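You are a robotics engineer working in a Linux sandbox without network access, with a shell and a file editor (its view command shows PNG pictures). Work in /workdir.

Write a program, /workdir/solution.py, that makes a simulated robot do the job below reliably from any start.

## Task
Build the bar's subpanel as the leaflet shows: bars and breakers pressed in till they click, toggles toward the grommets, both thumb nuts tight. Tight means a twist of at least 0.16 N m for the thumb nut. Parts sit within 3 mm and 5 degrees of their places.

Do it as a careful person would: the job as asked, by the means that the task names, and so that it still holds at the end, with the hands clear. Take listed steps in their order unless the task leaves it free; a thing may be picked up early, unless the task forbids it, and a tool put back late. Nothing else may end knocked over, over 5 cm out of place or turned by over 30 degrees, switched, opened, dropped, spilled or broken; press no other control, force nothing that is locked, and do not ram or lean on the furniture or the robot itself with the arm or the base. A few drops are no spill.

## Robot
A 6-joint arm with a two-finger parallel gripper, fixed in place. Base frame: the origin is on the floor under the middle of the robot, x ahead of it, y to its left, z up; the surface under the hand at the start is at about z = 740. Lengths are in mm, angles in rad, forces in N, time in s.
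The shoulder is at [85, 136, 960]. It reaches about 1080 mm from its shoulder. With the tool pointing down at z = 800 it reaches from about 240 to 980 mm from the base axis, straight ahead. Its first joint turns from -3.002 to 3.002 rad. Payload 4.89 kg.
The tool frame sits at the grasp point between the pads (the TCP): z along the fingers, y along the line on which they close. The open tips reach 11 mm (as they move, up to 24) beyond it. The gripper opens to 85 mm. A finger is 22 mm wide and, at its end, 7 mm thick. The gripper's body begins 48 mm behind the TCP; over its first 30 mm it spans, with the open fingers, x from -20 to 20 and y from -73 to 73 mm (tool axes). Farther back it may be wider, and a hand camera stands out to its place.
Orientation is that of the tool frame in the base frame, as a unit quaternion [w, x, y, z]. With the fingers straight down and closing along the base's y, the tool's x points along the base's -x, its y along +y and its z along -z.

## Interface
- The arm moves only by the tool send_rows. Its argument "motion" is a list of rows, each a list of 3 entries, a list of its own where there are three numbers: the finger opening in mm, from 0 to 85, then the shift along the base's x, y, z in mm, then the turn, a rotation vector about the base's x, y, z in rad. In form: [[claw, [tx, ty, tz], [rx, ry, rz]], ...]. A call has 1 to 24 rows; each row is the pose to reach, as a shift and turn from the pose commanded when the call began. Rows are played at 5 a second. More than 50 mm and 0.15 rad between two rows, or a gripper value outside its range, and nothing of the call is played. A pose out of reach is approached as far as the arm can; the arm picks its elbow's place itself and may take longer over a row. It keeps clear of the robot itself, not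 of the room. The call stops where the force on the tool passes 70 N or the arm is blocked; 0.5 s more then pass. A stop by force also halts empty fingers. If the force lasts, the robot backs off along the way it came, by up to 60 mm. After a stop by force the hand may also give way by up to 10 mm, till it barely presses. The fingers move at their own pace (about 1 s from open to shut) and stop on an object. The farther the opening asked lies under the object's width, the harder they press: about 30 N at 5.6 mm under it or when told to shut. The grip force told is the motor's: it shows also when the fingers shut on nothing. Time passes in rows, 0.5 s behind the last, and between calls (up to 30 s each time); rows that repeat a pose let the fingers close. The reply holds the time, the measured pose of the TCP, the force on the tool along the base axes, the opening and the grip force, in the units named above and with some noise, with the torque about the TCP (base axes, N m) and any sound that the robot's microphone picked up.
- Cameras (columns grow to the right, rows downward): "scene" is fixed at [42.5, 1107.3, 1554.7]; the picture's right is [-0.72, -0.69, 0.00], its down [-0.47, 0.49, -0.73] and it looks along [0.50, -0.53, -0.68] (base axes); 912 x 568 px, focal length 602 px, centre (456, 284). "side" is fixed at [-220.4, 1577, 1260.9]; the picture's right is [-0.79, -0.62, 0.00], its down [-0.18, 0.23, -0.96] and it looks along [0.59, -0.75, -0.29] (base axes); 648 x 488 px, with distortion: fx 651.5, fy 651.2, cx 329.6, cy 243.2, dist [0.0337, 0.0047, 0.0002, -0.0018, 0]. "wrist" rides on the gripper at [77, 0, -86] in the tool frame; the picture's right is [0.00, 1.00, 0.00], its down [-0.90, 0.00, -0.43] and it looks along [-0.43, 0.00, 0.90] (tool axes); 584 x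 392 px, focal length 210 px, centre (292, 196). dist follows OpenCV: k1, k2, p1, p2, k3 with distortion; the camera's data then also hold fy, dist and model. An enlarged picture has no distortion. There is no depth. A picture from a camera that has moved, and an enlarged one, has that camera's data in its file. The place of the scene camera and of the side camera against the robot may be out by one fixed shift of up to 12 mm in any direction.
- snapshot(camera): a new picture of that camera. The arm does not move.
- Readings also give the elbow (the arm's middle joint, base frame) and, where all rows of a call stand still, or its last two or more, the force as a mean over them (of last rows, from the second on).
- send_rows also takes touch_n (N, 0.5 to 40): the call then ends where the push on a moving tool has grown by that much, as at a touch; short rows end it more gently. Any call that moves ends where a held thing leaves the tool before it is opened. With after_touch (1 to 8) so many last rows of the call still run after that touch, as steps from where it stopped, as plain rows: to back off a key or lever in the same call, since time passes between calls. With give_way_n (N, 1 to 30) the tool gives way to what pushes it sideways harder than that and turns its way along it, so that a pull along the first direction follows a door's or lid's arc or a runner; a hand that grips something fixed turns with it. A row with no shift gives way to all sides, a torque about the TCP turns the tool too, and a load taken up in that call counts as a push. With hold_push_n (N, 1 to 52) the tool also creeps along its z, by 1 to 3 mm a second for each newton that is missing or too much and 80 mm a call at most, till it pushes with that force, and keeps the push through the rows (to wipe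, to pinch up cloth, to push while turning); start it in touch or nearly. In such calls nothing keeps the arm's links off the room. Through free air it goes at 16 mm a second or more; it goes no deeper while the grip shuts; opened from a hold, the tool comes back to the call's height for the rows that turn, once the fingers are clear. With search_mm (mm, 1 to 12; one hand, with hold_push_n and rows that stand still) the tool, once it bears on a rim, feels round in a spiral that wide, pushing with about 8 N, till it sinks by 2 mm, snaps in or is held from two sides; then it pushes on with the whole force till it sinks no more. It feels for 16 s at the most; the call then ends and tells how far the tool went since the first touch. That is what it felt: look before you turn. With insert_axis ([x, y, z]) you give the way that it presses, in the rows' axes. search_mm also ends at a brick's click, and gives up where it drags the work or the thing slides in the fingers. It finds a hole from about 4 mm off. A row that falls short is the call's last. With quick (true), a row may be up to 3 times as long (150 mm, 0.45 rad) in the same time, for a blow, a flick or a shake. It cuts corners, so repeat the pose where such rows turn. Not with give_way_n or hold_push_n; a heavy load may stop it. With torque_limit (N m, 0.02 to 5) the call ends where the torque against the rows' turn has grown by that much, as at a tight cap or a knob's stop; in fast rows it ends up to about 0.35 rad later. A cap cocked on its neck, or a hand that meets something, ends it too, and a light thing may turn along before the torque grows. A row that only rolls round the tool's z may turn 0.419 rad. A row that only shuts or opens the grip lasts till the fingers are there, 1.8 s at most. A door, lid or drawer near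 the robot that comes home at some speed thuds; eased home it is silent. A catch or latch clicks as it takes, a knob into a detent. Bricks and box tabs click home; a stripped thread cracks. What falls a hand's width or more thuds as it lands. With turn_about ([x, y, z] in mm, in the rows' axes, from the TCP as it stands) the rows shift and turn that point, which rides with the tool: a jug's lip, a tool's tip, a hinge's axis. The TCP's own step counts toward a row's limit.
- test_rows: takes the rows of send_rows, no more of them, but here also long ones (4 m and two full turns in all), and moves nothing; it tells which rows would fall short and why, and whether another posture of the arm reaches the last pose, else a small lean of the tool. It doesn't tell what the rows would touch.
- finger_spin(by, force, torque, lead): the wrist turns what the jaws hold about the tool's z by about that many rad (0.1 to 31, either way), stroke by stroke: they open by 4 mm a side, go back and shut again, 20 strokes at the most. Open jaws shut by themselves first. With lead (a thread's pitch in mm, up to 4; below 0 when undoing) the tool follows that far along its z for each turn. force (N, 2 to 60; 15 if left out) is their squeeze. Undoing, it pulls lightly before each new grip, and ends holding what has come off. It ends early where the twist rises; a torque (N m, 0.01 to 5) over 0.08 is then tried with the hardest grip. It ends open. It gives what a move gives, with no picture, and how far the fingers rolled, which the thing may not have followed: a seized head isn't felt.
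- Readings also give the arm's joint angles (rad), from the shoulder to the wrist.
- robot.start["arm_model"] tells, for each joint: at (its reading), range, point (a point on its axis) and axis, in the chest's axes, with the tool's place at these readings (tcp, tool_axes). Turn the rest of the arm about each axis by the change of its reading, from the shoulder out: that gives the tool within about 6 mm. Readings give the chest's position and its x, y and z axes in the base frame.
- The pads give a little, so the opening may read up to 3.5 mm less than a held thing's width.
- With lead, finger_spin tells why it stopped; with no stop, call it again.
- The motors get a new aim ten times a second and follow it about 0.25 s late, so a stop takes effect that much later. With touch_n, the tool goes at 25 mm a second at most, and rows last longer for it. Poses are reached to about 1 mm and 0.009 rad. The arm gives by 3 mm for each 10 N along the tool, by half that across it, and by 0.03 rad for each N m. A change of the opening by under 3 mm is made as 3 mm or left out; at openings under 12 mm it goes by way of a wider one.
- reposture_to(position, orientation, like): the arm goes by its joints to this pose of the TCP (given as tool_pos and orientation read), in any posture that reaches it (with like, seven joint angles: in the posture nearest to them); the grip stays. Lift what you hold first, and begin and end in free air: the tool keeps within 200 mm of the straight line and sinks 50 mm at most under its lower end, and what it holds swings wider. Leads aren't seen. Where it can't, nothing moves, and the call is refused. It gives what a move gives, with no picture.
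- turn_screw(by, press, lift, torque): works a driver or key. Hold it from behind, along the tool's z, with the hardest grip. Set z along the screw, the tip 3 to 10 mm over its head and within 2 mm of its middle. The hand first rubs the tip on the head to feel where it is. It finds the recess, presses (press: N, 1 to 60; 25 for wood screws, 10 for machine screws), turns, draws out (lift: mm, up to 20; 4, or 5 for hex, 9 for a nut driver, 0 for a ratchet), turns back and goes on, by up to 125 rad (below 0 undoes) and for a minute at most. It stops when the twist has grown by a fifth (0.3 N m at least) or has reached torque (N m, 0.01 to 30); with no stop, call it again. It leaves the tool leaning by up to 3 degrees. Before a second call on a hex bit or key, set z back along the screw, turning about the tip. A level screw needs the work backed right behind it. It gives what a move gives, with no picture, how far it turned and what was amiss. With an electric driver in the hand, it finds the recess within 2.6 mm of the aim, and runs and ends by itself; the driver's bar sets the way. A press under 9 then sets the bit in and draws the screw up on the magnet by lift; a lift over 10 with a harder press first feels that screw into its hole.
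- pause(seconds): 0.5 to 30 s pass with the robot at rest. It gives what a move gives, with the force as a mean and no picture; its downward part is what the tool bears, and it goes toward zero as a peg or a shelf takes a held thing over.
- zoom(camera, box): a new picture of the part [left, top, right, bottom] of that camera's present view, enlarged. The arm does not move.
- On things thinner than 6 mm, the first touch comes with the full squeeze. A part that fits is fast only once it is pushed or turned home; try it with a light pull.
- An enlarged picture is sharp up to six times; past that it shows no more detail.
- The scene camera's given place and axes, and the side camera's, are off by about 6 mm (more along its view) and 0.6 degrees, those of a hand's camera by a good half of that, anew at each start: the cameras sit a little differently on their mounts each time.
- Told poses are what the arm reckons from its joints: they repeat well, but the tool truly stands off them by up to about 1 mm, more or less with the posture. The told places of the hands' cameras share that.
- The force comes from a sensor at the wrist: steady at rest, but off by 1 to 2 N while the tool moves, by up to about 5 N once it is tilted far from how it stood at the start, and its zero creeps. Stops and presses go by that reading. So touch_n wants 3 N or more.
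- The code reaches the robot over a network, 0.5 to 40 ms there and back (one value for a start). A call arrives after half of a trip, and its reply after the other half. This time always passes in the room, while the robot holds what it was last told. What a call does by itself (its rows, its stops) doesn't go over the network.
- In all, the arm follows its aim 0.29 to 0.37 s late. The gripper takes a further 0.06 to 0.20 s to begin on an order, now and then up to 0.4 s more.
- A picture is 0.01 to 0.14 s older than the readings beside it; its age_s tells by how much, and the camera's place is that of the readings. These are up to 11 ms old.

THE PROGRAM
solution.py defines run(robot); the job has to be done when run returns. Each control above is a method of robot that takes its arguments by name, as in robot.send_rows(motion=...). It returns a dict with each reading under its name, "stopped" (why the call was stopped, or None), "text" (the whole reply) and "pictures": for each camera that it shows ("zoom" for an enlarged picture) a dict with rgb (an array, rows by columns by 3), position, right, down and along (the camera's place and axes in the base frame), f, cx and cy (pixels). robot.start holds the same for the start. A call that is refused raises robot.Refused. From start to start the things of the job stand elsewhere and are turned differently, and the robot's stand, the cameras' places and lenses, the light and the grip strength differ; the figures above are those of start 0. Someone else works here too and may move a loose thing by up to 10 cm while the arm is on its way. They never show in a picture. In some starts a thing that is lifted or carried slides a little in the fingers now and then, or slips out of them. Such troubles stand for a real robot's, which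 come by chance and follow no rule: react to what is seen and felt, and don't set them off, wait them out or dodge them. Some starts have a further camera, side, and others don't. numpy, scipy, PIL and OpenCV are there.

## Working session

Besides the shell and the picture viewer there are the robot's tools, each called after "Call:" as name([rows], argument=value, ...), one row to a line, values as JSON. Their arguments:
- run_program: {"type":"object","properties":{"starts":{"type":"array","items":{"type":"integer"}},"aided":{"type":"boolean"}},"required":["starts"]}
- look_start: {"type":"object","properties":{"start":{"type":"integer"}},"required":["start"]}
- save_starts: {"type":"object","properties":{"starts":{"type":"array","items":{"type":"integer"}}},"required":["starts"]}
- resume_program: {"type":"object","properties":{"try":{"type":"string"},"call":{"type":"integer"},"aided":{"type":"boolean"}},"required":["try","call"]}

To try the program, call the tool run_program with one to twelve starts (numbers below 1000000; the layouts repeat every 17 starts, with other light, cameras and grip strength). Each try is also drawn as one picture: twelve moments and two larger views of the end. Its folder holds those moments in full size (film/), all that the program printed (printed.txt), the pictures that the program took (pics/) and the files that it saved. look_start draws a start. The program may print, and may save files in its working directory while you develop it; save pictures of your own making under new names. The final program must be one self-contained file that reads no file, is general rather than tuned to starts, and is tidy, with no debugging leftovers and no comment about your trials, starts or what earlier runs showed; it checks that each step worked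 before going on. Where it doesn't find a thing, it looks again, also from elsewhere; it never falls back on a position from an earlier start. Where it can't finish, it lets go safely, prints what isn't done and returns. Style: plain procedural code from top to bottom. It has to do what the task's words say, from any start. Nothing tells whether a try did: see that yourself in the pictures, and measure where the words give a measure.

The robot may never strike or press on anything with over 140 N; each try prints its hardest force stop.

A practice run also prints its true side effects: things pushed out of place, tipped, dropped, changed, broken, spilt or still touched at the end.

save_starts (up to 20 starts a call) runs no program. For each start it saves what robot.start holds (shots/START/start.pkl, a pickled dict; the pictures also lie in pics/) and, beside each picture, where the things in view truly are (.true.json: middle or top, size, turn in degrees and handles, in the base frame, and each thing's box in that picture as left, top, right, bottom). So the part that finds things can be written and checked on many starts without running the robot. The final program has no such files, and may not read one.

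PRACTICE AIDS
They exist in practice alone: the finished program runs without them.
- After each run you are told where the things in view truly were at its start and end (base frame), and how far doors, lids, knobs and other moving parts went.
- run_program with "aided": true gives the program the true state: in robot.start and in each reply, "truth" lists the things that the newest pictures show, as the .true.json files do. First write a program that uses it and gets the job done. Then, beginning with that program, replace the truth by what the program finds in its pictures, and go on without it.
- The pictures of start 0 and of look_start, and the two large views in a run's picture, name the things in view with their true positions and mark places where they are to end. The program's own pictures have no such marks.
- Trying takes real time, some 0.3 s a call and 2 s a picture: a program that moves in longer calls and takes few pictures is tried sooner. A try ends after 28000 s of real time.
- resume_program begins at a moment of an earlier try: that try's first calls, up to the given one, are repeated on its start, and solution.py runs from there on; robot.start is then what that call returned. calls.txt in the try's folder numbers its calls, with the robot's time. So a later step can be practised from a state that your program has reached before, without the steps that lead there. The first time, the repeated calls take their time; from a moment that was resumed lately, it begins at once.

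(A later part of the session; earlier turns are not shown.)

```bash
cd /workdir && cat src/i_parts.py && cat src/o_job.py && cat build.sh
```

```text
# ---------------------------------------------------------------- finding the parts

SURE, LIKELY = 0.58, 0.44


def best_views(views, point, radius, blockers, count):
    """The views that show a ring round the point most fully and most nearly from above."""
    ring = point + radius * np.array([rot("z", a)[0] for a in range(0, 360, 45)] + [0 * UP])
    merits = [np.mean(in_picture(v, project(v, ring)) & ~hidden(v, ring, blockers)) ** 3
              * unit(v["pose"][:3, 3] - point)[2] ** 2 * np.sqrt(v["f"] / np.linalg.norm(v["pose"][:3, 3] - point))
              for v in views]
    return [views[k] for k in np.argsort(merits)[::-1][:count] if merits[k] > 0.4 * max(merits) > 0]


def identify(views, name, spot, reach, blockers, rests):
    """The likeliest pose of the kind near a spot on the bench, as a thing; None if nothing there is like it."""
    kind = KINDS[name]
    views = best_views(views, spot + 20 * UP, (1.1 if name == "cover" else 0.7) * kind["radius"], blockers, 2)
    rough = search(views[:1], name, spot, reach, rests, blockers=blockers) if views else []
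    fine = [refine(views, name, T, blockers) for score, T in rough[:3] if score > max(0.2, 0.85 * rough[0][0])]
    return max((dict(kind=name, pose=T, quality=quality, placed=False) for T, quality in fine),
               key=lambda t: t["quality"], default=None)


def without_pins(boxes):
    """Studs, pegs and stabs may reach into a part's holes and slots."""
    return boxes[boxes[:, 3:6].max(1) > 12]


def overlaps(thing, boxes):
    own = boxes_of(KINDS[thing["kind"]]["solids"], frame())
    return least_gaps(thing["pose"][None], own, without_pins(boxes), 0)[0] < -4


def sightings(views, name, count, blockers, rests):
    """The things of the kind that show in the views, best first; the search ends once count of them are sure."""
    kind = KINDS[name]
    spots = []
    for view in views:
        if name == "cover" or view["f"] > 1.2 * S.lens["f"]:
            centre = on_level(view, np.array(view["rgb"].shape[1::-1]) / 2, S.bench)
            spots += likely_spots(view, name, ground_grid(centre, 300, 2), grown(blockers, 2))
    found, tried = [], []
    for _, spot in sorted(spots, key=lambda s: -s[0]):
        if len(tried) > 10 + 3 * count or sum(t["quality"] > SURE for t in found) >= count:
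            break
        if any(np.linalg.norm(spot - other) < min(30, 0.6 * kind["radius"]) for other in tried):
            continue
        tried.append(spot)
        thing = identify(views, name, spot, 110 if name == "cover" else 0.75 * kind["radius"], blockers, rests)
        if thing and thing["quality"] > 0.3 and not overlaps(thing, blockers):
            rivals = [t for t in found if overlaps(thing, thing_boxes([t]))]
            if all(t["quality"] < thing["quality"] for t in rivals):
                found = [t for t in found if not any(t is rival for rival in rivals)] + [thing]
    return sorted(found, key=lambda t: -t["quality"])


def yellowness(views, thing):
    """How much more yellow than the bench a bar looks where there is least glare; this tells brass from silver."""
    grid = np.stack(np.meshgrid(np.arange(-24, 25, 2), [-5, 0, 5], [2, 5, 9, 12]), -1).reshape(-1, 3)
    points, blockers, shares = apply(thing["pose"], grid), grown(blockers_of(thing), 3), [0]
    for view in views:
        pixels = project(view, points)
        shown = in_picture(view, pixels) & ~hidden(view, points, blockers)
        if shown.mean() > 0.7:
            white = np.percentile(view["rgb"], 85, axis=(0, 1))
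            colours = (sample(view["rgb"], pixels[shown]) + 20.0) / (white + 20)
            shares.append(np.percentile(1 - colours[:, 2] / colours[:, 0], 85))
    return max(shares)


# ---------------------------------------------------------------- finding what else stands on the bench


def depth_points(view, partners):
    """Points on the view's edges, each at the height at which the partner views agree with it best."""
    def reduced(v):
        lens = np.array([[v["f"], 0, v["centre"][0] - 0.25], [0, v["f"], v["centre"][1] - 0.25], [0, 0, 1.5]]) / 1.5
        return cv2.resize(v["tone"].mean(2), None, fx=1 / 1.5, fy=1 / 1.5, interpolation=cv2.INTER_AREA), lens

    def local_mean(image):
        return cv2.blur(image, (5, 5))

    grey, lens = reduced(view)
    mean = local_mean(grey)
    spread = local_mean(grey * grey) - mean * mean
    eye, to_ray = view["pose"][:3, 3], view["pose"][:3, :3] @ np.linalg.inv(lens)
    drops = 1 / np.linspace(1 / (eye[2] - S.bench - 290), 1 / (eye[2] + 20), 150)
    v, u = np.nonzero(cv2.Canny((grey * 250).astype(np.uint8), 20, 50))
    votes = np.zeros((len(drops), len(u)), np.float32)
    for partner in partners:
        image, other_lens = reduced(partner)
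        for k, drop in enumerate(drops):
            to_level = drop * to_ray - np.outer(eye - partner["pose"][:3, 3], to_ray[2])
            warp = other_lens @ partner["pose"][:3, :3].T @ to_level
            seen = cv2.warpPerspective(image, warp, grey.shape[::-1], flags=cv2.INTER_LINEAR | cv2.WARP_INVERSE_MAP)
            level = local_mean(seen)
            spreads = local_mean(seen * seen) - level * level + spread + 2e-5
            agreement = 2 * (local_mean(seen * grey) - level * mean) / spreads
            votes[k] += cv2.blur(np.maximum(agreement * (np.abs(level - mean) < 0.15), 0) ** 2, (3, 3))[v, u]
    best = votes.argmax(0)
    rival = np.where(np.abs(np.arange(len(drops))[:, None] - best) > 8, votes, 0).max(0)
    rays = np.column_stack([u, v, np.ones(len(u))]) @ to_ray.T
    points = eye - rays * (drops[best] / rays[:, 2])[:, None]
    points = points[(votes.max(0) > np.maximum(1.4, rival + 0.3)) & (rays[:, 2] < -0.3)]
    points = points[(points[:, 2] > S.bench + 9) & (points[:, 2] < S.bench + 285)]
    return points[~hidden(view, points, grown(view["hand"], 3))]


def find_boards(points):
    """The boxes of the leaflets that lean on their stands, from the points that lie on them."""
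    boards, lean = [NO_BOXES], np.tan(np.radians(27))
    normals = np.array([rot("z", a)[:2, 1] for a in range(360)])
    while True:
        tall = points[points[:, 2] > S.bench + 80]
        feet = (tall[:, :2] @ normal - (tall[:, 2] - S.bench) * lean for normal in normals)
        votes = np.array([np.histogram(foot, 1000, (-2000, 2000))[0] for foot in feet])
        votes = ndimage.uniform_filter1d(votes * 3.0, 3, axis=1)
        turn, cell = np.unravel_index(votes.argmax(), votes.shape)
        if votes.max() < 200:
            return np.vstack(boards)
        T = frame(rot("z", turn), [*(normals[turn] * (cell * 4 - 1998)), S.bench])
        local = apply(inv(T), points)
        along = np.sort(local[(np.abs(local[:, 1] - local[:, 2] * lean) < 7) & (local[:, 2] > 60), 0])
        first = (np.searchsorted(along, along + 425) - np.arange(len(along))).argmax()
        low, high = np.percentile(along[(along >= along[first]) & (along < along[first] + 425)], [0.5, 99.5])
        # What was not seen of its width is most likely at the end that is far from the work.
        work = apply(inv(T), S.box["pose"][:3, 3])[0]
        span = [end + s * np.clip(420 - (high - low), 5, 70 if s * (end - work) > 0 else 25)
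                for s, end in ((-1, low), (1, high))]
        boards += [boxes_of([block(span, (0, 299), (-40, 2), NOTHING)], T @ frame(rot("x", 63))),
                   boxes_of([block(span, (100, 200), (0, 170), NOTHING)], T)]
        points = points[room_around(points, np.vstack(boards)) > 18]


def columns(points):
    """Boxes that stand on the bench and reach up to the points, wherever these make up a body of some size."""
    cells, cell_of, counts = np.unique(np.floor(points[:, :2] / 10).astype(int), axis=0, return_inverse=True,
                                       return_counts=True)
    solids, taken = [], []
    for k in np.flatnonzero(counts >= 6):
        inside = points[cell_of.ravel() == k]
        top = np.sort(inside[:, 2])[-3]
        if (inside[:, 2] > top - 12).sum() >= 6:
            x, y = np.percentile(inside[:, :2], [10, 90], axis=0).T + [-1.5, 1.5]
            solids.append(block(x, y, (S.bench, top + 2), NOTHING))
            taken.append(cells[k] - cells.min(0))
    if not solids:
        return NO_BOXES
    solids, at = np.array(solids), tuple(np.transpose(taken))
    grid = np.zeros(np.ptp(cells, axis=0) + 1, bool)
    grid[at] = True
    body = ndimage.label(grid, np.ones((3, 3)))[0][at]
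    return boxes_of(solids[np.bincount(body, solids[:, 5] > 15)[body] >= 8], frame())
# ---------------------------------------------------------------- the job


def put_aside():
    """Sets the held part down on a free spot, in any rest that the grip allows."""
    thing = S.held
    thing["mishaps"] += 1
    picks = [dict(thing=thing, grasp=inv(thing["in hand"]), width=thing["width"], merit=0)]
    for shunned in (S.spot, None):
        for rest in rests_from(thing, S.tool @ thing["in hand"]):
            moves = settings_for(thing, picks, rest, obstacles(thing), shunned)
            if moves:
                return set_down(moves[0])
    raise Trouble("there is no room to set down the " + thing["kind"])


def after_slip():
    """A part that slipped is lost, unless the fingers have caught it again in some other way."""
    thing, S.spot = S.held, held_middle()
    reply = note(S.robot.pause(seconds=1))
    say("after slip", reply["finger_gap"], reply["finger_force"], S.force)  #D
    if reply["finger_gap"] > 2.5 and reply["finger_force"] > 5:
        thing.update(width=reply["finger_gap"], mishaps=3)
        if lowest(placed(load_boxes(), S.tool)).min() > S.bench + 30:
            return
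        release(open_gap(thing["width"]))
    thing["pose"], S.held = None, None


def free_hand():
    """Lifts the hand clear and empties it."""
    if S.held is not None and not holds():
        after_slip()
    clear = hover_over(S.tool, S.reply["finger_gap"], load_boxes())
    arrives(line(S.tool, clear, rows_needed(S.tool, clear, 12)))
    if S.held is not None:
        spot = S.spot
        put_aside()
        S.spot = spot


def next_move(loose, place):
    """The next move toward getting one of the loose parts to the place; what fell into the enclosure comes first."""
    strays = [t for t in others(S.box) if not t["placed"] and over_enclosure(t)]
    for thing in strays:
        if not any(thing is other for other in loose):
            for move in moves_away(thing, S.box["pose"][:3, 3]):
                return move
            raise Trouble("the " + thing["kind"] + " cannot be got out of the enclosure")
    return plan(strays or loose, place)


def do_step(name, place):
    """Gets one part to its place. After any trouble the hand is emptied and the things near by are looked at anew."""
    troubles, troubled, before, S.snaps, S.pops = 0, False, None, 0, 0
    for _ in range(30):
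        S.variety = 0.5 * (troubles > 1)
        try:
            if troubled:
                free_hand()
                look_again(S.spot, place, before)
                troubled = False
            before = before or overview()
            loose = [t for t in S.things if t["kind"] == name and not t["placed"]][:1 if name == "bar" else None]
            for thing in loose:
                if sits_in(thing, place) and thing.get("refusals", 0) < 2:
                    return secure(thing, place)
            move = next_move(loose, place)
            if check_from_above(move):
                take(move)
                if "down" in move:
                    set_down(move)
                else:
                    put_in(move)
        except (Trouble, ValueError, S.robot.Refused) as trouble:
            if isinstance(trouble, ValueError): say("VALUEERROR", __import__("traceback").format_exc())  #D
            say("TROUBLE", trouble, S.tool[:3, 3], apply(inv(S.box["pose"]), S.tool[:3, 3]), "gap", S.reply["finger_gap"], str(S.reply["stopped"])[:48])  #D
            print("Trying again:", trouble)
            troubles, troubled = troubles + 1 + 3 * troubled * bool(lost_things()), True
            if troubles > 10:
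                raise
    raise Trouble("the " + name + " did not get to its place")


def withdraw():
    """Lets go of anything that is still held and takes the hand up, clear of the work."""
    for _ in range(4):
        try:
            free_hand()
            slide(raised(S.tool, max(0, S.bench + 220 - S.tool[2, 3])))
            return
        except (Trouble, S.robot.Refused):
            continue


def run(robot):
    begin(robot)
    done = 0
    try:
        survey()
        save_state()  #D
        for name, place in STEPS:
            do_step(name, place)
            done += 1
    except (Trouble, ValueError, robot.Refused) as trouble:
        print("Stopped:", trouble)
        print("Not done:", ", ".join(name for name, _ in STEPS[done:]))
    withdraw()
    if done == len(STEPS):
        print("The subpanel is built.")
    say("END", done, "MB", __import__("resource").getrusage(0).ru_maxrss // 1024, "cpu", time.process_time())  #D
#!/bin/bash
# joins the pieces; optional extra files (development only) are appended. FINAL=1 strips the lines marked #D
cd /workdir
python3 - "$@" <<'PY'
import glob,sys,os
parts=[open(f).read().strip('\n') for f in sorted(glob.glob('src/*.py'))+sys.argv[1:]]
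text='\n\n\n'.join(parts)+'\n'
if os.environ.get('FINAL'): text=''.join(l for l in text.splitlines(True) if not l.rstrip().endswith('#D'))
open('solution.py','w').write(text)
PY
```

```bash
cd /workdir && cat src/j_overview.py src/n_again.py src/m_fit.py
```

```text
# ---------------------------------------------------------------- the first look round

NEAR_TILES = [(x, -170) for x in range(-400, 401, 200)] + [(x, 50) for x in range(400, -401, -200)]
FAR_TILES = [(-600, 50), (-600, -170), (-300, -390), (0, -390), (300, -390),
             (600, -170), (600, 50), (400, 270), (-400, 270)]


def begin(robot):
    S.robot, S.snaps, S.pops, S.latched = robot, 0, 0, []
    note(robot.start)
    measure_arm(robot.start)
    S.gap, S.held, S.things, S.bench, S.camera_error = 85.0, None, [], 740.0, np.zeros(6)
    S.camera_shift = robot.start["pictures"]["wrist"]["position"] - apply(S.tool, CAMERA)
    S.lens = make_view(robot.start["pictures"]["wrist"])
    S.mount = inv(S.tool) @ S.lens["pose"]
    # Till the bench has been surveyed, the hand keeps out of the whole layer in which things may stand.
    layer = [block((330, 1500), 1500, (0, 275), NOTHING)]
    S.clutter = np.vstack([boxes_of(layer, frame(rot("z", a), [*S.base[:2], S.bench])) for a in range(0, 360, 45)])
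    S.spot = S.tool[:3, 3]
    S.boards, S.chance, S.variety = NO_BOXES, np.random.default_rng(0), 0.0


def survey_enclosure():
    slide(raised(S.tool, max(0, S.bench + 380 - S.tool[2, 3])), 45)
    T = find_enclosure()
    middle, views = apply(T, [0, 0, 30]), []
    for turn, distance, slants in ((0, 410, (13, 26, 40)), (-110, 410, (13, 2, -10, -22)),
                                   (110, 410, (13, 2, -10, -22)), (0, 470, (42, 50))):
        if go_look(middle, distance, [outward(middle) + turn, outward(middle) + 0.7 * turn], slants):
            views.append(look(middle, 135))
    if not views:
        raise Trouble("the enclosure could not be seen from close by")
    S.box = dict(kind="enclosure", pose=calibrate(views, match_lengthwise(views[0], [T])[0]), placed=True)
    S.things, S.bench = [S.box], S.box["pose"][2, 3]
    return views


def calibrate_closely(views):
    """Betters the camera's calibration by close views of the enclosure, between which only the last joint turns."""
    middle = apply(S.box["pose"], [0, -15, 30])
    for T in tool_poses(np.tile(middle + 95 * UP, (3, 1)), np.tile(-UP, (3, 1)), np.array([-2.0, 0.0, 2.0])):
        way = reachable(T, 2) and clearance([T], S.gap, obstacles())[0] > 12 and route(S.tool, T, S.gap, obstacles())
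        if way and arrives(way):
            views.append(look(middle, 110))
    old, before = S.box["pose"], S.camera_error  #D
    S.box["pose"] = calibrate(views, S.box["pose"])
    S.bench = S.box["pose"][2, 3]
    say("closely", len(views), step_of(old, S.box["pose"], np.eye(3), np.zeros(3)), before * [1, 1, 1, 57, 57, 57], S.camera_error * [1, 1, 1, 57, 57, 57])  #D


def look_over(spot):
    """From high above a spot: an enlarged and a whole picture, and whole ones from two places close by."""
    if not any(go_look(spot, distance, [outward(spot)]) for distance in (440, 520, 620)):
        return []
    views, start = [look(spot, 170), look()], S.tool
    for aside in ([0, 60, 0], [-60, 0, 0]):
        T = pulled_in(shifted(start, rot("z", outward(spot)) @ aside))
        if reachable(T) and clearance([T], S.gap, obstacles())[0] > 5:
            slide(T, 45)
            views.append(look())
    return views


def closer_look(thing):
    """Looks at a doubtful thing from right above and fits it anew."""
    middle = middle_of(thing)
    if any(go_look(middle, distance, [outward(middle)]) for distance in (400, 480, 600)):
        kind = KINDS[thing["kind"]]
        again = identify([look(middle, 1.2 * kind["radius"] + 20)], thing["kind"], np.array([*middle[:2], S.bench]),
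                         10 + kind["radius"] / 4, blockers_of(thing), kind["usual"] + kind["unusual"])
        say("closer", thing["kind"], thing["quality"], again and again["quality"])  #D
        thing.update(again or dict(quality=0))


def find_parts(views):
    """Adds the parts that are still missing, as far as the views show them; tells whether all are there."""
    for name, kind in KINDS.items():
        missing = sum(step[0] == name for step in STEPS) - sum(t["kind"] == name for t in others(S.box))
        if missing > 0:
            found = sightings(views, name, missing, blockers_of(), kind["usual"])[:missing + 2]
            if sum(t["quality"] > SURE for t in found) < missing:
                for thing in found:
                    if thing["quality"] <= SURE:
                        closer_look(thing)
            for thing in sorted(found, key=lambda t: -t["quality"])[:missing]:
                if thing["quality"] > LIKELY and not overlaps(thing, blockers_of()):
                    S.things.append(thing)
            say("found", name, [t["quality"] for t in found])  #D
    return len(S.things) == len(STEPS) + 1


def survey():
    """Finds the enclosure, the parts, what else stands about, and the stretch of bench that is sure to be there."""
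    enclosure_views = survey_enclosure()
    views, points = [], np.zeros((0, 3))
    for tiles in (NEAR_TILES, FAR_TILES, NEAR_TILES):
        groups = [group for x, y in tiles for group in [look_over(apply(S.box["pose"], [x, y, 0]))] if group]
        S.groups = groups  #D
        views += [view for group in groups for view in group[:2]]
        for group in groups:
            nearest = sorted((g[1] for g in groups),
                             key=lambda v: np.linalg.norm(v["pose"][:3, 3] - group[1]["pose"][:3, 3]))
            points = np.vstack([points, depth_points(group[1], group[2:] + nearest[1:4])])
        S.boards = find_boards(points)
        if find_parts(views):
            break
    else:
        raise Trouble("not all parts were found")
    bars = sorted((t for t in S.things if t["kind"] == "bar"), key=lambda t: yellowness(views, t))
    S.things = others(*bars) + bars
    cover = next(t for t in S.things if t["kind"] == "cover")
    hulls = [boxes_of([block(115, 80, (-20, 110), NOTHING)], t["pose"]) for t in (S.box, cover)]
    for boxes, margin in ((np.vstack([S.boards] + hulls), 18), (thing_boxes(S.things), 8)):
        points = points[room_around(points, boxes) > margin]
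    S.clutter = np.vstack([columns(points), boxes_of([block(100, 75, (-12, -2), NOTHING)], cover["pose"])])
    corners = apply(S.box["pose"], [[x, y, 0] for x in (-115, 115) for y in (-80, 80)])
    S.free_bench = cv2.convexHull(np.array([middle_of(t) for t in S.things] + list(corners), np.float32)[:, :2].copy())
    calibrate_closely(enclosure_views)
# ---------------------------------------------------------------- finding a part that has fallen or been moved


def tilts():
    """Rotations that turn a part's six faces, and directions spread evenly between them, upward."""
    k = np.arange(56) + 0.5
    heights, angles = 1 - k / 28, k * np.pi * (3 - np.sqrt(5)) + S.chance.uniform(0, 2 * np.pi)
    faces = [rot("x", a) for a in (0, 90, 180, 270)] + [rot("y", 90), rot("y", -90)]
    return faces + [rot("y", -np.degrees(np.arccos(z))) @ rot("z", np.degrees(a)) for z, a in zip(heights, angles)]


def climb(views, name, T, step, blockers):
    """Turns and shifts the pose, in ever smaller steps, to where the kind suits the views best."""
    kind = KINDS[name]
    grid = np.stack(np.meshgrid(*[(-1, 0, 1)] * 3), -1).reshape(-1, 3)
    shifts = np.stack(np.meshgrid(*[np.arange(-2, 3)] * 3), -1).reshape(-1, 3) * 0.6
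    for size in step * np.array([1, 1, 0.7, 0.5, 0.35]):
        middle = apply(T, kind["middle"])
        turns = Rotation.from_rotvec(grid * 1.5 * size / kind["radius"]).as_matrix()
        poses = [frame(R, middle) @ shifted(T, -middle) for R in turns]
        scores = np.mean([likeness(v, name, poses, shifts * size, size, blockers, False) for v in views], 0)
        k, m = np.unravel_index(scores.argmax(), scores.shape)
        T = shifted(poses[k], shifts[m] * size)
    return T


def guesses_askew(views, name, centre, reach, blockers):
    """Rough poses of the kind, a few for each face that may be up, within reach of the centre's plumb line.

    Each view scores each turn on a level grid; a cell in space takes the scores of the points that it hides.
    """
    kind = KINDS[name]
    step = np.clip(kind["radius"] / 7, 3.5, 12)
    cells = np.vstack([square(reach, step) + [*centre[:2], S.bench + z] for z in np.arange(6, 98, step)])
    cells = cells[room_around(cells, without_pins(blockers)) > 1]
    behind = [on_level(v, project(v, cells), centre[2]) for v in views]
    grids = [np.unique(np.rint((points - centre) / step), axis=0, return_inverse=True) for points in behind]
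    guesses = []
    for k, R in enumerate(tilts()):
        poses = [frame(rot("z", a) @ R, centre) @ frame(None, -kind["middle"]) for a in range(0, 360, 15)]
        scores = sum(likeness(v, name, poses, points * step, step, alone=False)[:, cell.ravel()]
                     for v, (points, cell) in zip(views, grids))
        best = scores.max(0)
        while best.max() > 0 and len(guesses) < 12 * (k + 1):
            m = best.argmax()
            guesses.append((best[m], shifted(poses[scores[:, m].argmax()], cells[m] - centre), cells[m]))
            best[np.abs(cells - cells[m]).max(1) < 2.5 * step] = 0
    poses = np.array([T for _, T, _ in sorted(guesses, key=lambda g: -g[0])])
    own = boxes_of(kind["solids"], frame())
    gaps = np.minimum(least_gaps(poses, own, without_pins(blockers), 30), lowest(placed(own, poses)).min(1) - S.bench)
    poses = poses[(gaps > -1.5 * step - 3) & (gaps < 1.5 * step + 12)]
    merits = [np.mean([likeness(v, name, [T], square(step, step), step, blockers, False).max() for v in views])
              for T in poses]
    poses = poses[np.argsort(merits)[::-1]]
    faces = np.hstack([poses[:, 2, :3], -poses[:, 2, :3]]).argmax(1)
    return [T for face in range(6) for T in poses[faces == face][:5]]


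def search_askew(views, name, centre, reach, blockers):
    """Exact poses of the kind, turned any way, with how well they suit the views."""
    step = np.clip(KINDS[name]["radius"] / 7, 3.5, 12)
    return [refine(views, name, climb(views, name, T, step, blockers), blockers, 6, 10)
            for T in guesses_askew(views, name, centre, reach, blockers)]


def look_round(spot, margin):
    """Enlarged pictures of a spot from above and from two more sides."""
    views = []
    for turn, slants in ((0, (13, 26, 40, 52)), (110, (22, 10, 35, 50)), (-110, (22, 10, 35, 50))):
        facings = [outward(spot) + share * turn for share in (1, 0.7, 0.35)]
        if any(go_look(spot, distance, facings, slants) for distance in (370, 450, 560)):
            views.append(look(spot, margin))
    return views


def lost_things():
    return [t for t in S.things if t["pose"] is None]


def overview(before=None):
    """The work seen from high above, or from the same place as before, with the things' poses as now known."""
    middle = S.box["pose"][:3, 3]
    set_gap(85)
    if before:
        travel(before["tool"])
        settle(before["tool"], 0.5)
    else:
        across = heading(S.box["pose"][:3, 1])
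        across += 180 * round((outward(middle) - across) / 180)
        if not any(go_look(middle, distance, [across, outward(middle)]) for distance in (440, 520, 620)):
            raise Trouble("the enclosure cannot be seen from above")
    return dict(look(middle, 220), things=[(t, t["pose"]) for t in S.things])


def changed_spots(before, after, radius):
    """The spots at which two overviews differ though no known move explains it, the plainest first."""
    ground = ground_grid(S.box["pose"][:3, 3], 400, 1.5) + 40 * UP
    pixels = project(after, ground)
    old, new = sample(before["tone"], project(before, ground)), sample(after["tone"], pixels)
    shown = in_picture(after, pixels)
    old *= np.median((new / old)[shown], 0)
    darker, brighter = ndimage.minimum_filter(old, (3, 3, 1)) - new, new - ndimage.maximum_filter(old, (3, 3, 1))
    change = ramp(np.maximum(darker, brighter).max(2), 0.02, 0.12) * shown
    moved = [dict(t, pose=T) for t, was in before["things"] if t["pose"] is None or np.abs(t["pose"] - was).max() > 3
             for T in (was, t["pose"])]
    explained = grown(thing_boxes(moved), 8)
    change *= [~hidden(after, row, explained) for row in on_level(after, pixels, S.bench)]
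    score = ndimage.gaussian_filter(change, 0.3 * radius)
    peaks = (score == ndimage.maximum_filter(score, int(radius) | 1)) & (score > 0.05)
    say("changed", [(apply(inv(S.box["pose"]), p)[:2], s) for s, p in sorted(zip(score[peaks], ground[peaks]), key=lambda f: -f[0])[:4]])  #D
    shot(dict(rgb=np.hstack([(new ** 2).clip(0, 1), np.dstack([change] * 3)]).__mul__(255).astype(np.uint8)))  #D
    return list(ground[peaks][np.argsort(-score[peaks])])


def seek_closely(name, centre, place):
    """Poses of a part that may lie turned any way round a point, or at its place, with how well they suit."""
    radius, blockers = KINDS[name]["radius"], blockers_of()
    views = look_round(centre, min(1.5 * radius + 25, 190))
    if not views:
        return []
    found = [refine(views, name, S.box["pose"] @ frame(None, place), blockers, 6, 10)]
    for reach in (0.55 * radius + 6, 0.25 * radius, 0.1 * radius):
        found += search_askew(views, name, centre, reach, blockers)
        found = sorted((f for f in found if not overlaps(dict(kind=name, pose=f[0]), blockers)), key=lambda f: -f[1])
        say("closely", name, apply(inv(S.box["pose"]), centre), [(q, apply(inv(S.box["pose"]) @ T, KINDS[name]["middle"]), np.degrees(np.arccos(T[2, 2]))) for T, q in found[:2]])  #D
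        if found and found[0][1] > SURE:
            break
    for v in views: shot(v, (name, found[0][0] if found else None))  #D
    return found


def seek(thing, views, place, before):
    """Searches for a missing part: first as it usually rests, then turned any way where something has changed."""
    name, kind = thing["kind"], KINDS[thing["kind"]]
    resting_ones = sightings(views, name, 1, blockers_of(), kind["usual"] + kind["unusual"])[:1]
    found = [(t["pose"], t["quality"] + 0.04) for t in resting_ones]
    say("seek", name, [(t["quality"], apply(inv(S.box["pose"]), middle_of(t))) for t in resting_ones])  #D
    if not found or found[0][1] < 0.72:
        spots = changed_spots(before, overview(before), kind["radius"])[:2] if before else []
        spots += [np.array([*middle_of(t)[:2], S.bench + 40]) for t in resting_ones]
        for k, spot in enumerate(spots):
            if all(np.linalg.norm(spot - earlier) > 0.4 * kind["radius"] for earlier in spots[:k]):
                found += seek_closely(name, spot, place)
            if max((quality for _, quality in found), default=0) > SURE + 0.04:
                break
    T, quality = max(found, key=lambda f: f[1], default=(None, 0))
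    if quality > 0.49:
        thing["pose"] = T
        S.clutter = S.clutter[(point_gaps(S.clutter[:, :3], thing_boxes([thing])).min(1) > 12) | (S.clutter[:, 3] > 20)]


def over_enclosure(thing):
    return (np.abs(apply(inv(S.box["pose"]), middle_of(thing))[:2]) < [116, 81]).all()


def recheck(thing, views):
    """Fits a loose part anew; one that no longer suits the views counts as missing."""
    blockers = blockers_of(thing)
    height, tilt, least = (6, 10, SURE) if over_enclosure(thing) else (1.5, 0.5, LIKELY)
    views = best_views(views, middle_of(thing), 0.7 * KINDS[thing["kind"]]["radius"], blockers, 2)
    if views:
        T, quality = refine(views, thing["kind"], thing["pose"], blockers, height, tilt)
        say("recheck", thing["kind"], quality)  #D
        thing["pose"] = T if quality > least else None


def examine(spot, place, before):
    """Checks the loose parts round a spot, and searches for those that are missing."""
    spot = np.array([*spot[:2], S.bench + 30])
    views = look_round(spot, 150)
    for thing in S.things:
        if not thing["placed"] and thing["pose"] is not None and np.linalg.norm((middle_of(thing) - spot)[:2]) < 150:
            recheck(thing, views)
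    for thing in lost_things():
        seek(thing, views, place, before)


def look_again(spot, place, before):
    """Looks round the spot; a part that is still missing is sought all over the bench."""
    examine(spot, place, before)
    tiles = apply(S.box["pose"], [(x, y, 0) for x, y in NEAR_TILES + FAR_TILES])
    for tile in sorted(tiles, key=lambda p: np.linalg.norm(p - spot)):
        if not lost_things():
            return
        if any(go_look(tile, distance, [outward(tile)]) for distance in (440, 520, 620)):
            view, name = look(tile, 170), lost_things()[0]["kind"]
            for guess in sightings([view], name, 1, blockers_of(), KINDS[name]["usual"] + KINDS[name]["unusual"])[:1]:
                examine(middle_of(guess), place, None)
    if lost_things():
        raise Trouble("the " + lost_things()[0]["kind"] + " is nowhere to be seen")
# ---------------------------------------------------------------- putting parts in their places

FEELING = [(0, 0)] + [(r, a + 30 * (r > 2)) for r, step in ((1.1, 60), (2.2, 36)) for a in range(0, 360, step)]
TWIST = 0.24


def measure_box(view, *without):
    """The enclosure's pose as seen from here; the arm's reckoning differs a little with its posture."""
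    blockers = np.vstack([blockers_of(S.box, S.held, *without), grown(placed(load_boxes(), S.tool), 1)])
    freedom = (1, 1, 0.5, 0.05, 0.05, 0.15)
    T, quality, visible = fit([view], "enclosure", S.box["pose"], [2.5, 1.6, 1.1, 0.8], freedom, blockers)
    say("box", quality, visible, step_of(S.box["pose"], T, S.box["pose"][:3, :3], np.zeros(3)))  #D
    shot(view, ("enclosure", T))  #D
    sound = quality > 0.45 and visible > 0.03 and np.linalg.norm(T[:3, 3] - S.box["pose"][:3, 3]) < 3
    return T if sound else S.box["pose"]


def aim(move, in_the_open=False):
    """The tool pose at which the held part, as it now sits in the fingers, is at its place."""
    view = look([held_middle(), apply(S.box["pose"], move["place"][:3, 3])],
                np.clip(KINDS[S.held["kind"]]["radius"] + 15, 55, 110))
    measure_held(view, in_the_open)
    home = measure_box(view) @ move["place"] @ inv(S.held["in hand"])
    if room_for(home[None], np.array([move["width"] + 2]), obstacles(S.held))[0] < -1.5:
        raise Trouble("the " + S.held["kind"] + " has shifted too far in the fingers")
    return home


def bring_over(move):
    """Brings the held part to just over its place, and gives the tool pose at which it is home.

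    A breaker comes down a little to the right, clear of the one before it.
    """
    kind = KINDS[move["thing"]["kind"]]
    travel(raised(S.box["pose"] @ move["place"] @ inv(S.held["in hand"]), kind["hover"]))
    aside = 2 * S.box["pose"][:3, 0] * move["thing"]["kind"].endswith("breaker")
    near = shifted(aim(move, in_the_open=True), aside)
    slide(raised(near, kind["hover"]))
    if feel_down(shifted(near, kind["entry"] * UP), 6, 5):
        raise Trouble("the " + move["thing"]["kind"] + " met something over its place")
    home = aim(move)
    settle(shifted(home, kind["entry"] * UP), 0.25)
    return home


def feel_in(move, home):
    """Lowers the held part till it has found its way in, and gives the tool pose at which it is home.

    One that stops too high has slid in the fingers or landed on a rim; it is then tried a little to the side.
    """
    kind = KINDS[S.held["kind"]]

    def high():
        return ((S.tool - home) @ S.held["in hand"])[2, 3] > kind["seat"]

    for radius, angle in FEELING:
        target = shifted(home, radius * rot("z", angle)[0])
        if radius:
            rise = S.tool[2, 3] - home[2, 3] + 2.5
            follow([raised(S.tool, 2.5), shifted(target, rise * UP)])
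        feel_down(shifted(target, -1.5 * UP), 4, 1)
        trace("feel", home)  #D
        if high():
            home = aim(move)
        if high() and kind["push"] > 5:
            push(9)
            push(1.5)
            trace("nudge", home)  #D
        if not high():
            return home
    raise Trouble("the " + S.held["kind"] + " does not go in")


def put_in(move):
    """Puts the held part in its place, pushes it home as far as the grip allows, lets go and looks at it."""
    thing, kind = move["thing"], KINDS[move["thing"]["kind"]]
    S.spot = apply(S.box["pose"], move["place"][:3, 3])
    home = feel_in(move, bring_over(move))
    if kind["push"] > 5:
        for force in (kind["push"] / 2, kind["push"], kind["push"]):
            if not clicked():
                push(force)
                trace("push", home)  #D
        push(1.5)
        trace("eased", home)  #D
    release(move["width"] + 6)
    thing["pose"] = S.box["pose"] @ move["place"] @ frame(None, max(0, S.tool[2, 3] - home[2, 3]) * UP)
    draw_back(55)
    inspect(thing, move["place"][:3, 3])


def inspect(thing, place):
    """Measures, from where the hand is, how a part sits in the enclosure.

    A picture tells direction better than distance, so a thumb nut is where the line of sight passes its stud.
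    """
    view = look(middle_of(thing), np.clip(KINDS[thing["kind"]]["radius"] + 20, 70, 130))
    to_box = S.box["pose"] @ inv(measure_box(view))
    starts = [shifted(inv(to_box) @ thing["pose"], z * UP) for z in (0, -4, 4)]
    fits = [fit([view], thing["kind"], T, [3, 2, 1.3, 0.9], (3, 3, 5, 3, 3, 3), blockers_of(thing)) for T in starts]
    T, quality, _ = max(fits, key=lambda f: f[1])
    shot(view, (thing["kind"], T))  #D
    say("inspect", thing["kind"], quality, apply(inv(S.box["pose"]), (to_box @ T)[:3, 3]), np.degrees(np.arccos(T[2, 2])))  #D
    if quality < 0.55:
        raise Trouble("the " + thing["kind"] + " is not seen in its place")
    thing["pose"] = to_box @ T
    if thing["kind"] == "thumb nut":
        sight, aside = unit(middle_of(thing) - view["pose"][:3, 3]), apply(S.box["pose"], place) - middle_of(thing)
        farther = aside[:2] @ sight[:2] / (sight[:2] @ sight[:2] + 0.01)
        thing["pose"] = shifted(thing["pose"], sight * np.clip(farther, -6, 6))
        say("on stud", apply(inv(S.box["pose"]), thing["pose"][:3, 3]), sight)  #D


def misfit(thing, place):
    """How far a part is beside its place and above it (mm), and turned out of it (degrees)."""
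    T, alike = inv(S.box["pose"]) @ thing["pose"], KINDS[thing["kind"]]["alike"]
    turns = [heading(T[:3, 0])] if alike > 2 else (0, 180)[:alike]
    return np.linalg.norm(T[:2, 3] - place[:2]), T[2, 3] - place[2], min(angle_between(T, rot("z", a)) for a in turns)


def sits_in(thing, place):
    beside, above, turned = misfit(thing, place)
    return beside < 3.5 and -4 < above < KINDS[thing["kind"]]["seat"] + 1.5 and turned < 9


def pressing_pose(thing):
    """The tool pose with the lowest edge of the shut finger tips on the part's spot, and room to push it down."""
    point, roll = apply(thing["pose"], KINDS[thing["kind"]]["spot"]), solve_arm(S.tool)[0][5]
    leans = [("y", 0)] + [(axis, s * lean) for axis in "xy" for s in (-1, 1) for lean in (4, 8, 13, 20, 28)]
    tools, merits = [], []
    for turn in range(0, 360, 45):
        for axis, lean in leans:
            R = S.box["pose"][:3, :3] @ rot("z", turn) @ rot(axis, lean) @ DOWN
            edge = -np.sign(np.round(R[2, :2], 2)) * [11, 7]
            tools.append(frame(R, point - R @ [*edge, tip_reach(0)]))
            merits.append(-abs(lean) / 10 - abs(solve_arm(tools[-1])[0][5] - roll) / 20 - 0.1 * (turn % 90 > 0))
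    tools, shut, world = np.array(tools), np.zeros(len(tools)), obstacles()
    around = world[room_around(world[:, :3], thing_boxes([thing])) > 2]
    room = np.minimum(room_for(frame(None, 3 * UP) @ tools, shut, world) + 3,
                      room_for(frame(None, -3 * UP) @ tools, shut, around, (0, 14)))
    merits = ease(tools, room, 1.5) + merits
    if merits.max() == -np.inf:
        raise Trouble("there is no room to press the " + thing["kind"])
    say("pressing", room[merits.argmax()], np.degrees(np.arccos(-tools[merits.argmax()][2, 2])))  #D
    return tools[merits.argmax()]


def press(thing):
    """Presses the part home with the tips of the shut fingers."""
    target = pressing_pose(thing)
    travel(raised(target, 38), 0)
    settle(raised(target, 38), 0.6)
    if not feel_down(shifted(target, 3 * UP), 5, 5):
        feel_down(shifted(target, -4 * UP), 4, 1)
    trace("tips", target)  #D
    for force in (18, 32, 48) if KINDS[thing["kind"]]["clicks"] else (15,):
        if not clicked():
            push(force)
            trace("press", target)  #D
    push(1.5)
    draw_back(50)
    set_gap(70)


def straddle(thing, place):
    """Sets the open fingers round a thumb nut's head, as upright as the arm's reach allows."""
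    head = apply(S.box["pose"], [*place[:2], place[2] + max(0, misfit(thing, place)[1]) + 22])
    roll = np.array(np.clip(solve_arm(S.tool)[0][5], -2, 2))
    for lean in np.arange(0, 12, 0.5):
        z = rot("z", outward(head)) @ rot("y", -lean) @ -UP
        target = tool_poses(head + 5.5 * UP + z * (3.5 - 0.3 * lean - tip_reach(24)), z, roll)
        if reachable(np.array([target, shifted(target, -8 * UP)]), 1).all():
            break
    travel(raised(target, 30), 38)
    if feel_down(target, 5, 4):
        raise Trouble("the fingers met something beside the thumb nut")
    settle(target, 0.4)
    say("straddle lean", lean); S.target = target  #D


def spin(by, twist=TWIST):
    """Turns what is between the fingers; tells whether it took the full twist."""
    reply = note(S.robot.finger_spin(by=by, force=15, torque=twist, lead=np.sign(by)))
    S.gap = reply["finger_gap"]
    say("spin", by, S.tool[:3, 3] - S.target[:3, 3], "rolled", reply.get("fingers rolled"), reply.get("strokes"), "F", S.force, "M", reply["moment"], "gap", S.gap, reply["stopped"])  #D
    return "rose to the torque" in str(reply["stopped"])


def run_down():
    """Spins the thumb nut down, with the hand kept over it; tells whether it took the twist twice running."""
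    over = S.tool
    for _ in range(5):
        if spin(12.5):
            return spin(1.5)
        over = shifted(over, -S.reply.get("fingers rolled", 0) / (2 * np.pi) * UP)
        set_gap(38)
        settle(over, 0.6)
    return False


def tighten(thing, place):
    """Tightens a thumb nut; one that binds on the way is backed off and started again."""
    bound = False
    for _ in range(4):
        if not sits_in(thing, place):
            raise Trouble("the thumb nut has left its stud")
        straddle(thing, place)
        start = S.tool
        if bound:
            spin(-5.0, 2 * TWIST)
        bound = run_down()
        thing["pose"] = shifted(thing["pose"], min(0, S.tool[2, 3] - start[2, 3]) * UP)
        set_gap(38)
        draw_back(40)
        thing["refusals"] *= not bound
        inspect(thing, place)
        if bound and misfit(thing, place)[1] < 2.5:
            return
    raise Trouble("the thumb nut does not run down")


def secure(thing, place):
    """Presses or tightens a part that sits in its place, and makes sure that it is home."""
    kind = KINDS[thing["kind"]]
    S.spot = middle_of(thing)
    thing["refusals"] = thing.get("refusals", 0) + 1
    if thing["kind"] == "thumb nut":
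        tighten(thing, place)
    elif (not clicked() if kind["clicks"] else misfit(thing, place)[1] > 1.5) and kind["spot"]:
        press(thing)
        inspect(thing, place)
    for neighbour in reversed(S.latched):
        if kind["clicks"] and S.pops and not clicked():
            press(neighbour)
    beside, above, turned = misfit(thing, place)
    say("SECURE", thing["kind"], beside, above, turned, clicked())  #D
    if kind["clicks"] and not clicked():
        raise Trouble("the " + thing["kind"] + " did not click")
    if not kind["clicks"] and (beside > 2.5 or above > 2.5 or turned > 4):
        raise Trouble("the " + thing["kind"] + " does not sit home")
    thing["placed"] = True
    if kind["clicks"]:
        solids = kind["solids"] + [*place, 0, 0, 0, 0, 0]
        KINDS["enclosure"].update(solids=np.vstack([KINDS["enclosure"]["solids"], solids]), looks={})
        S.things, S.latched = others(thing), S.latched + [thing]
```

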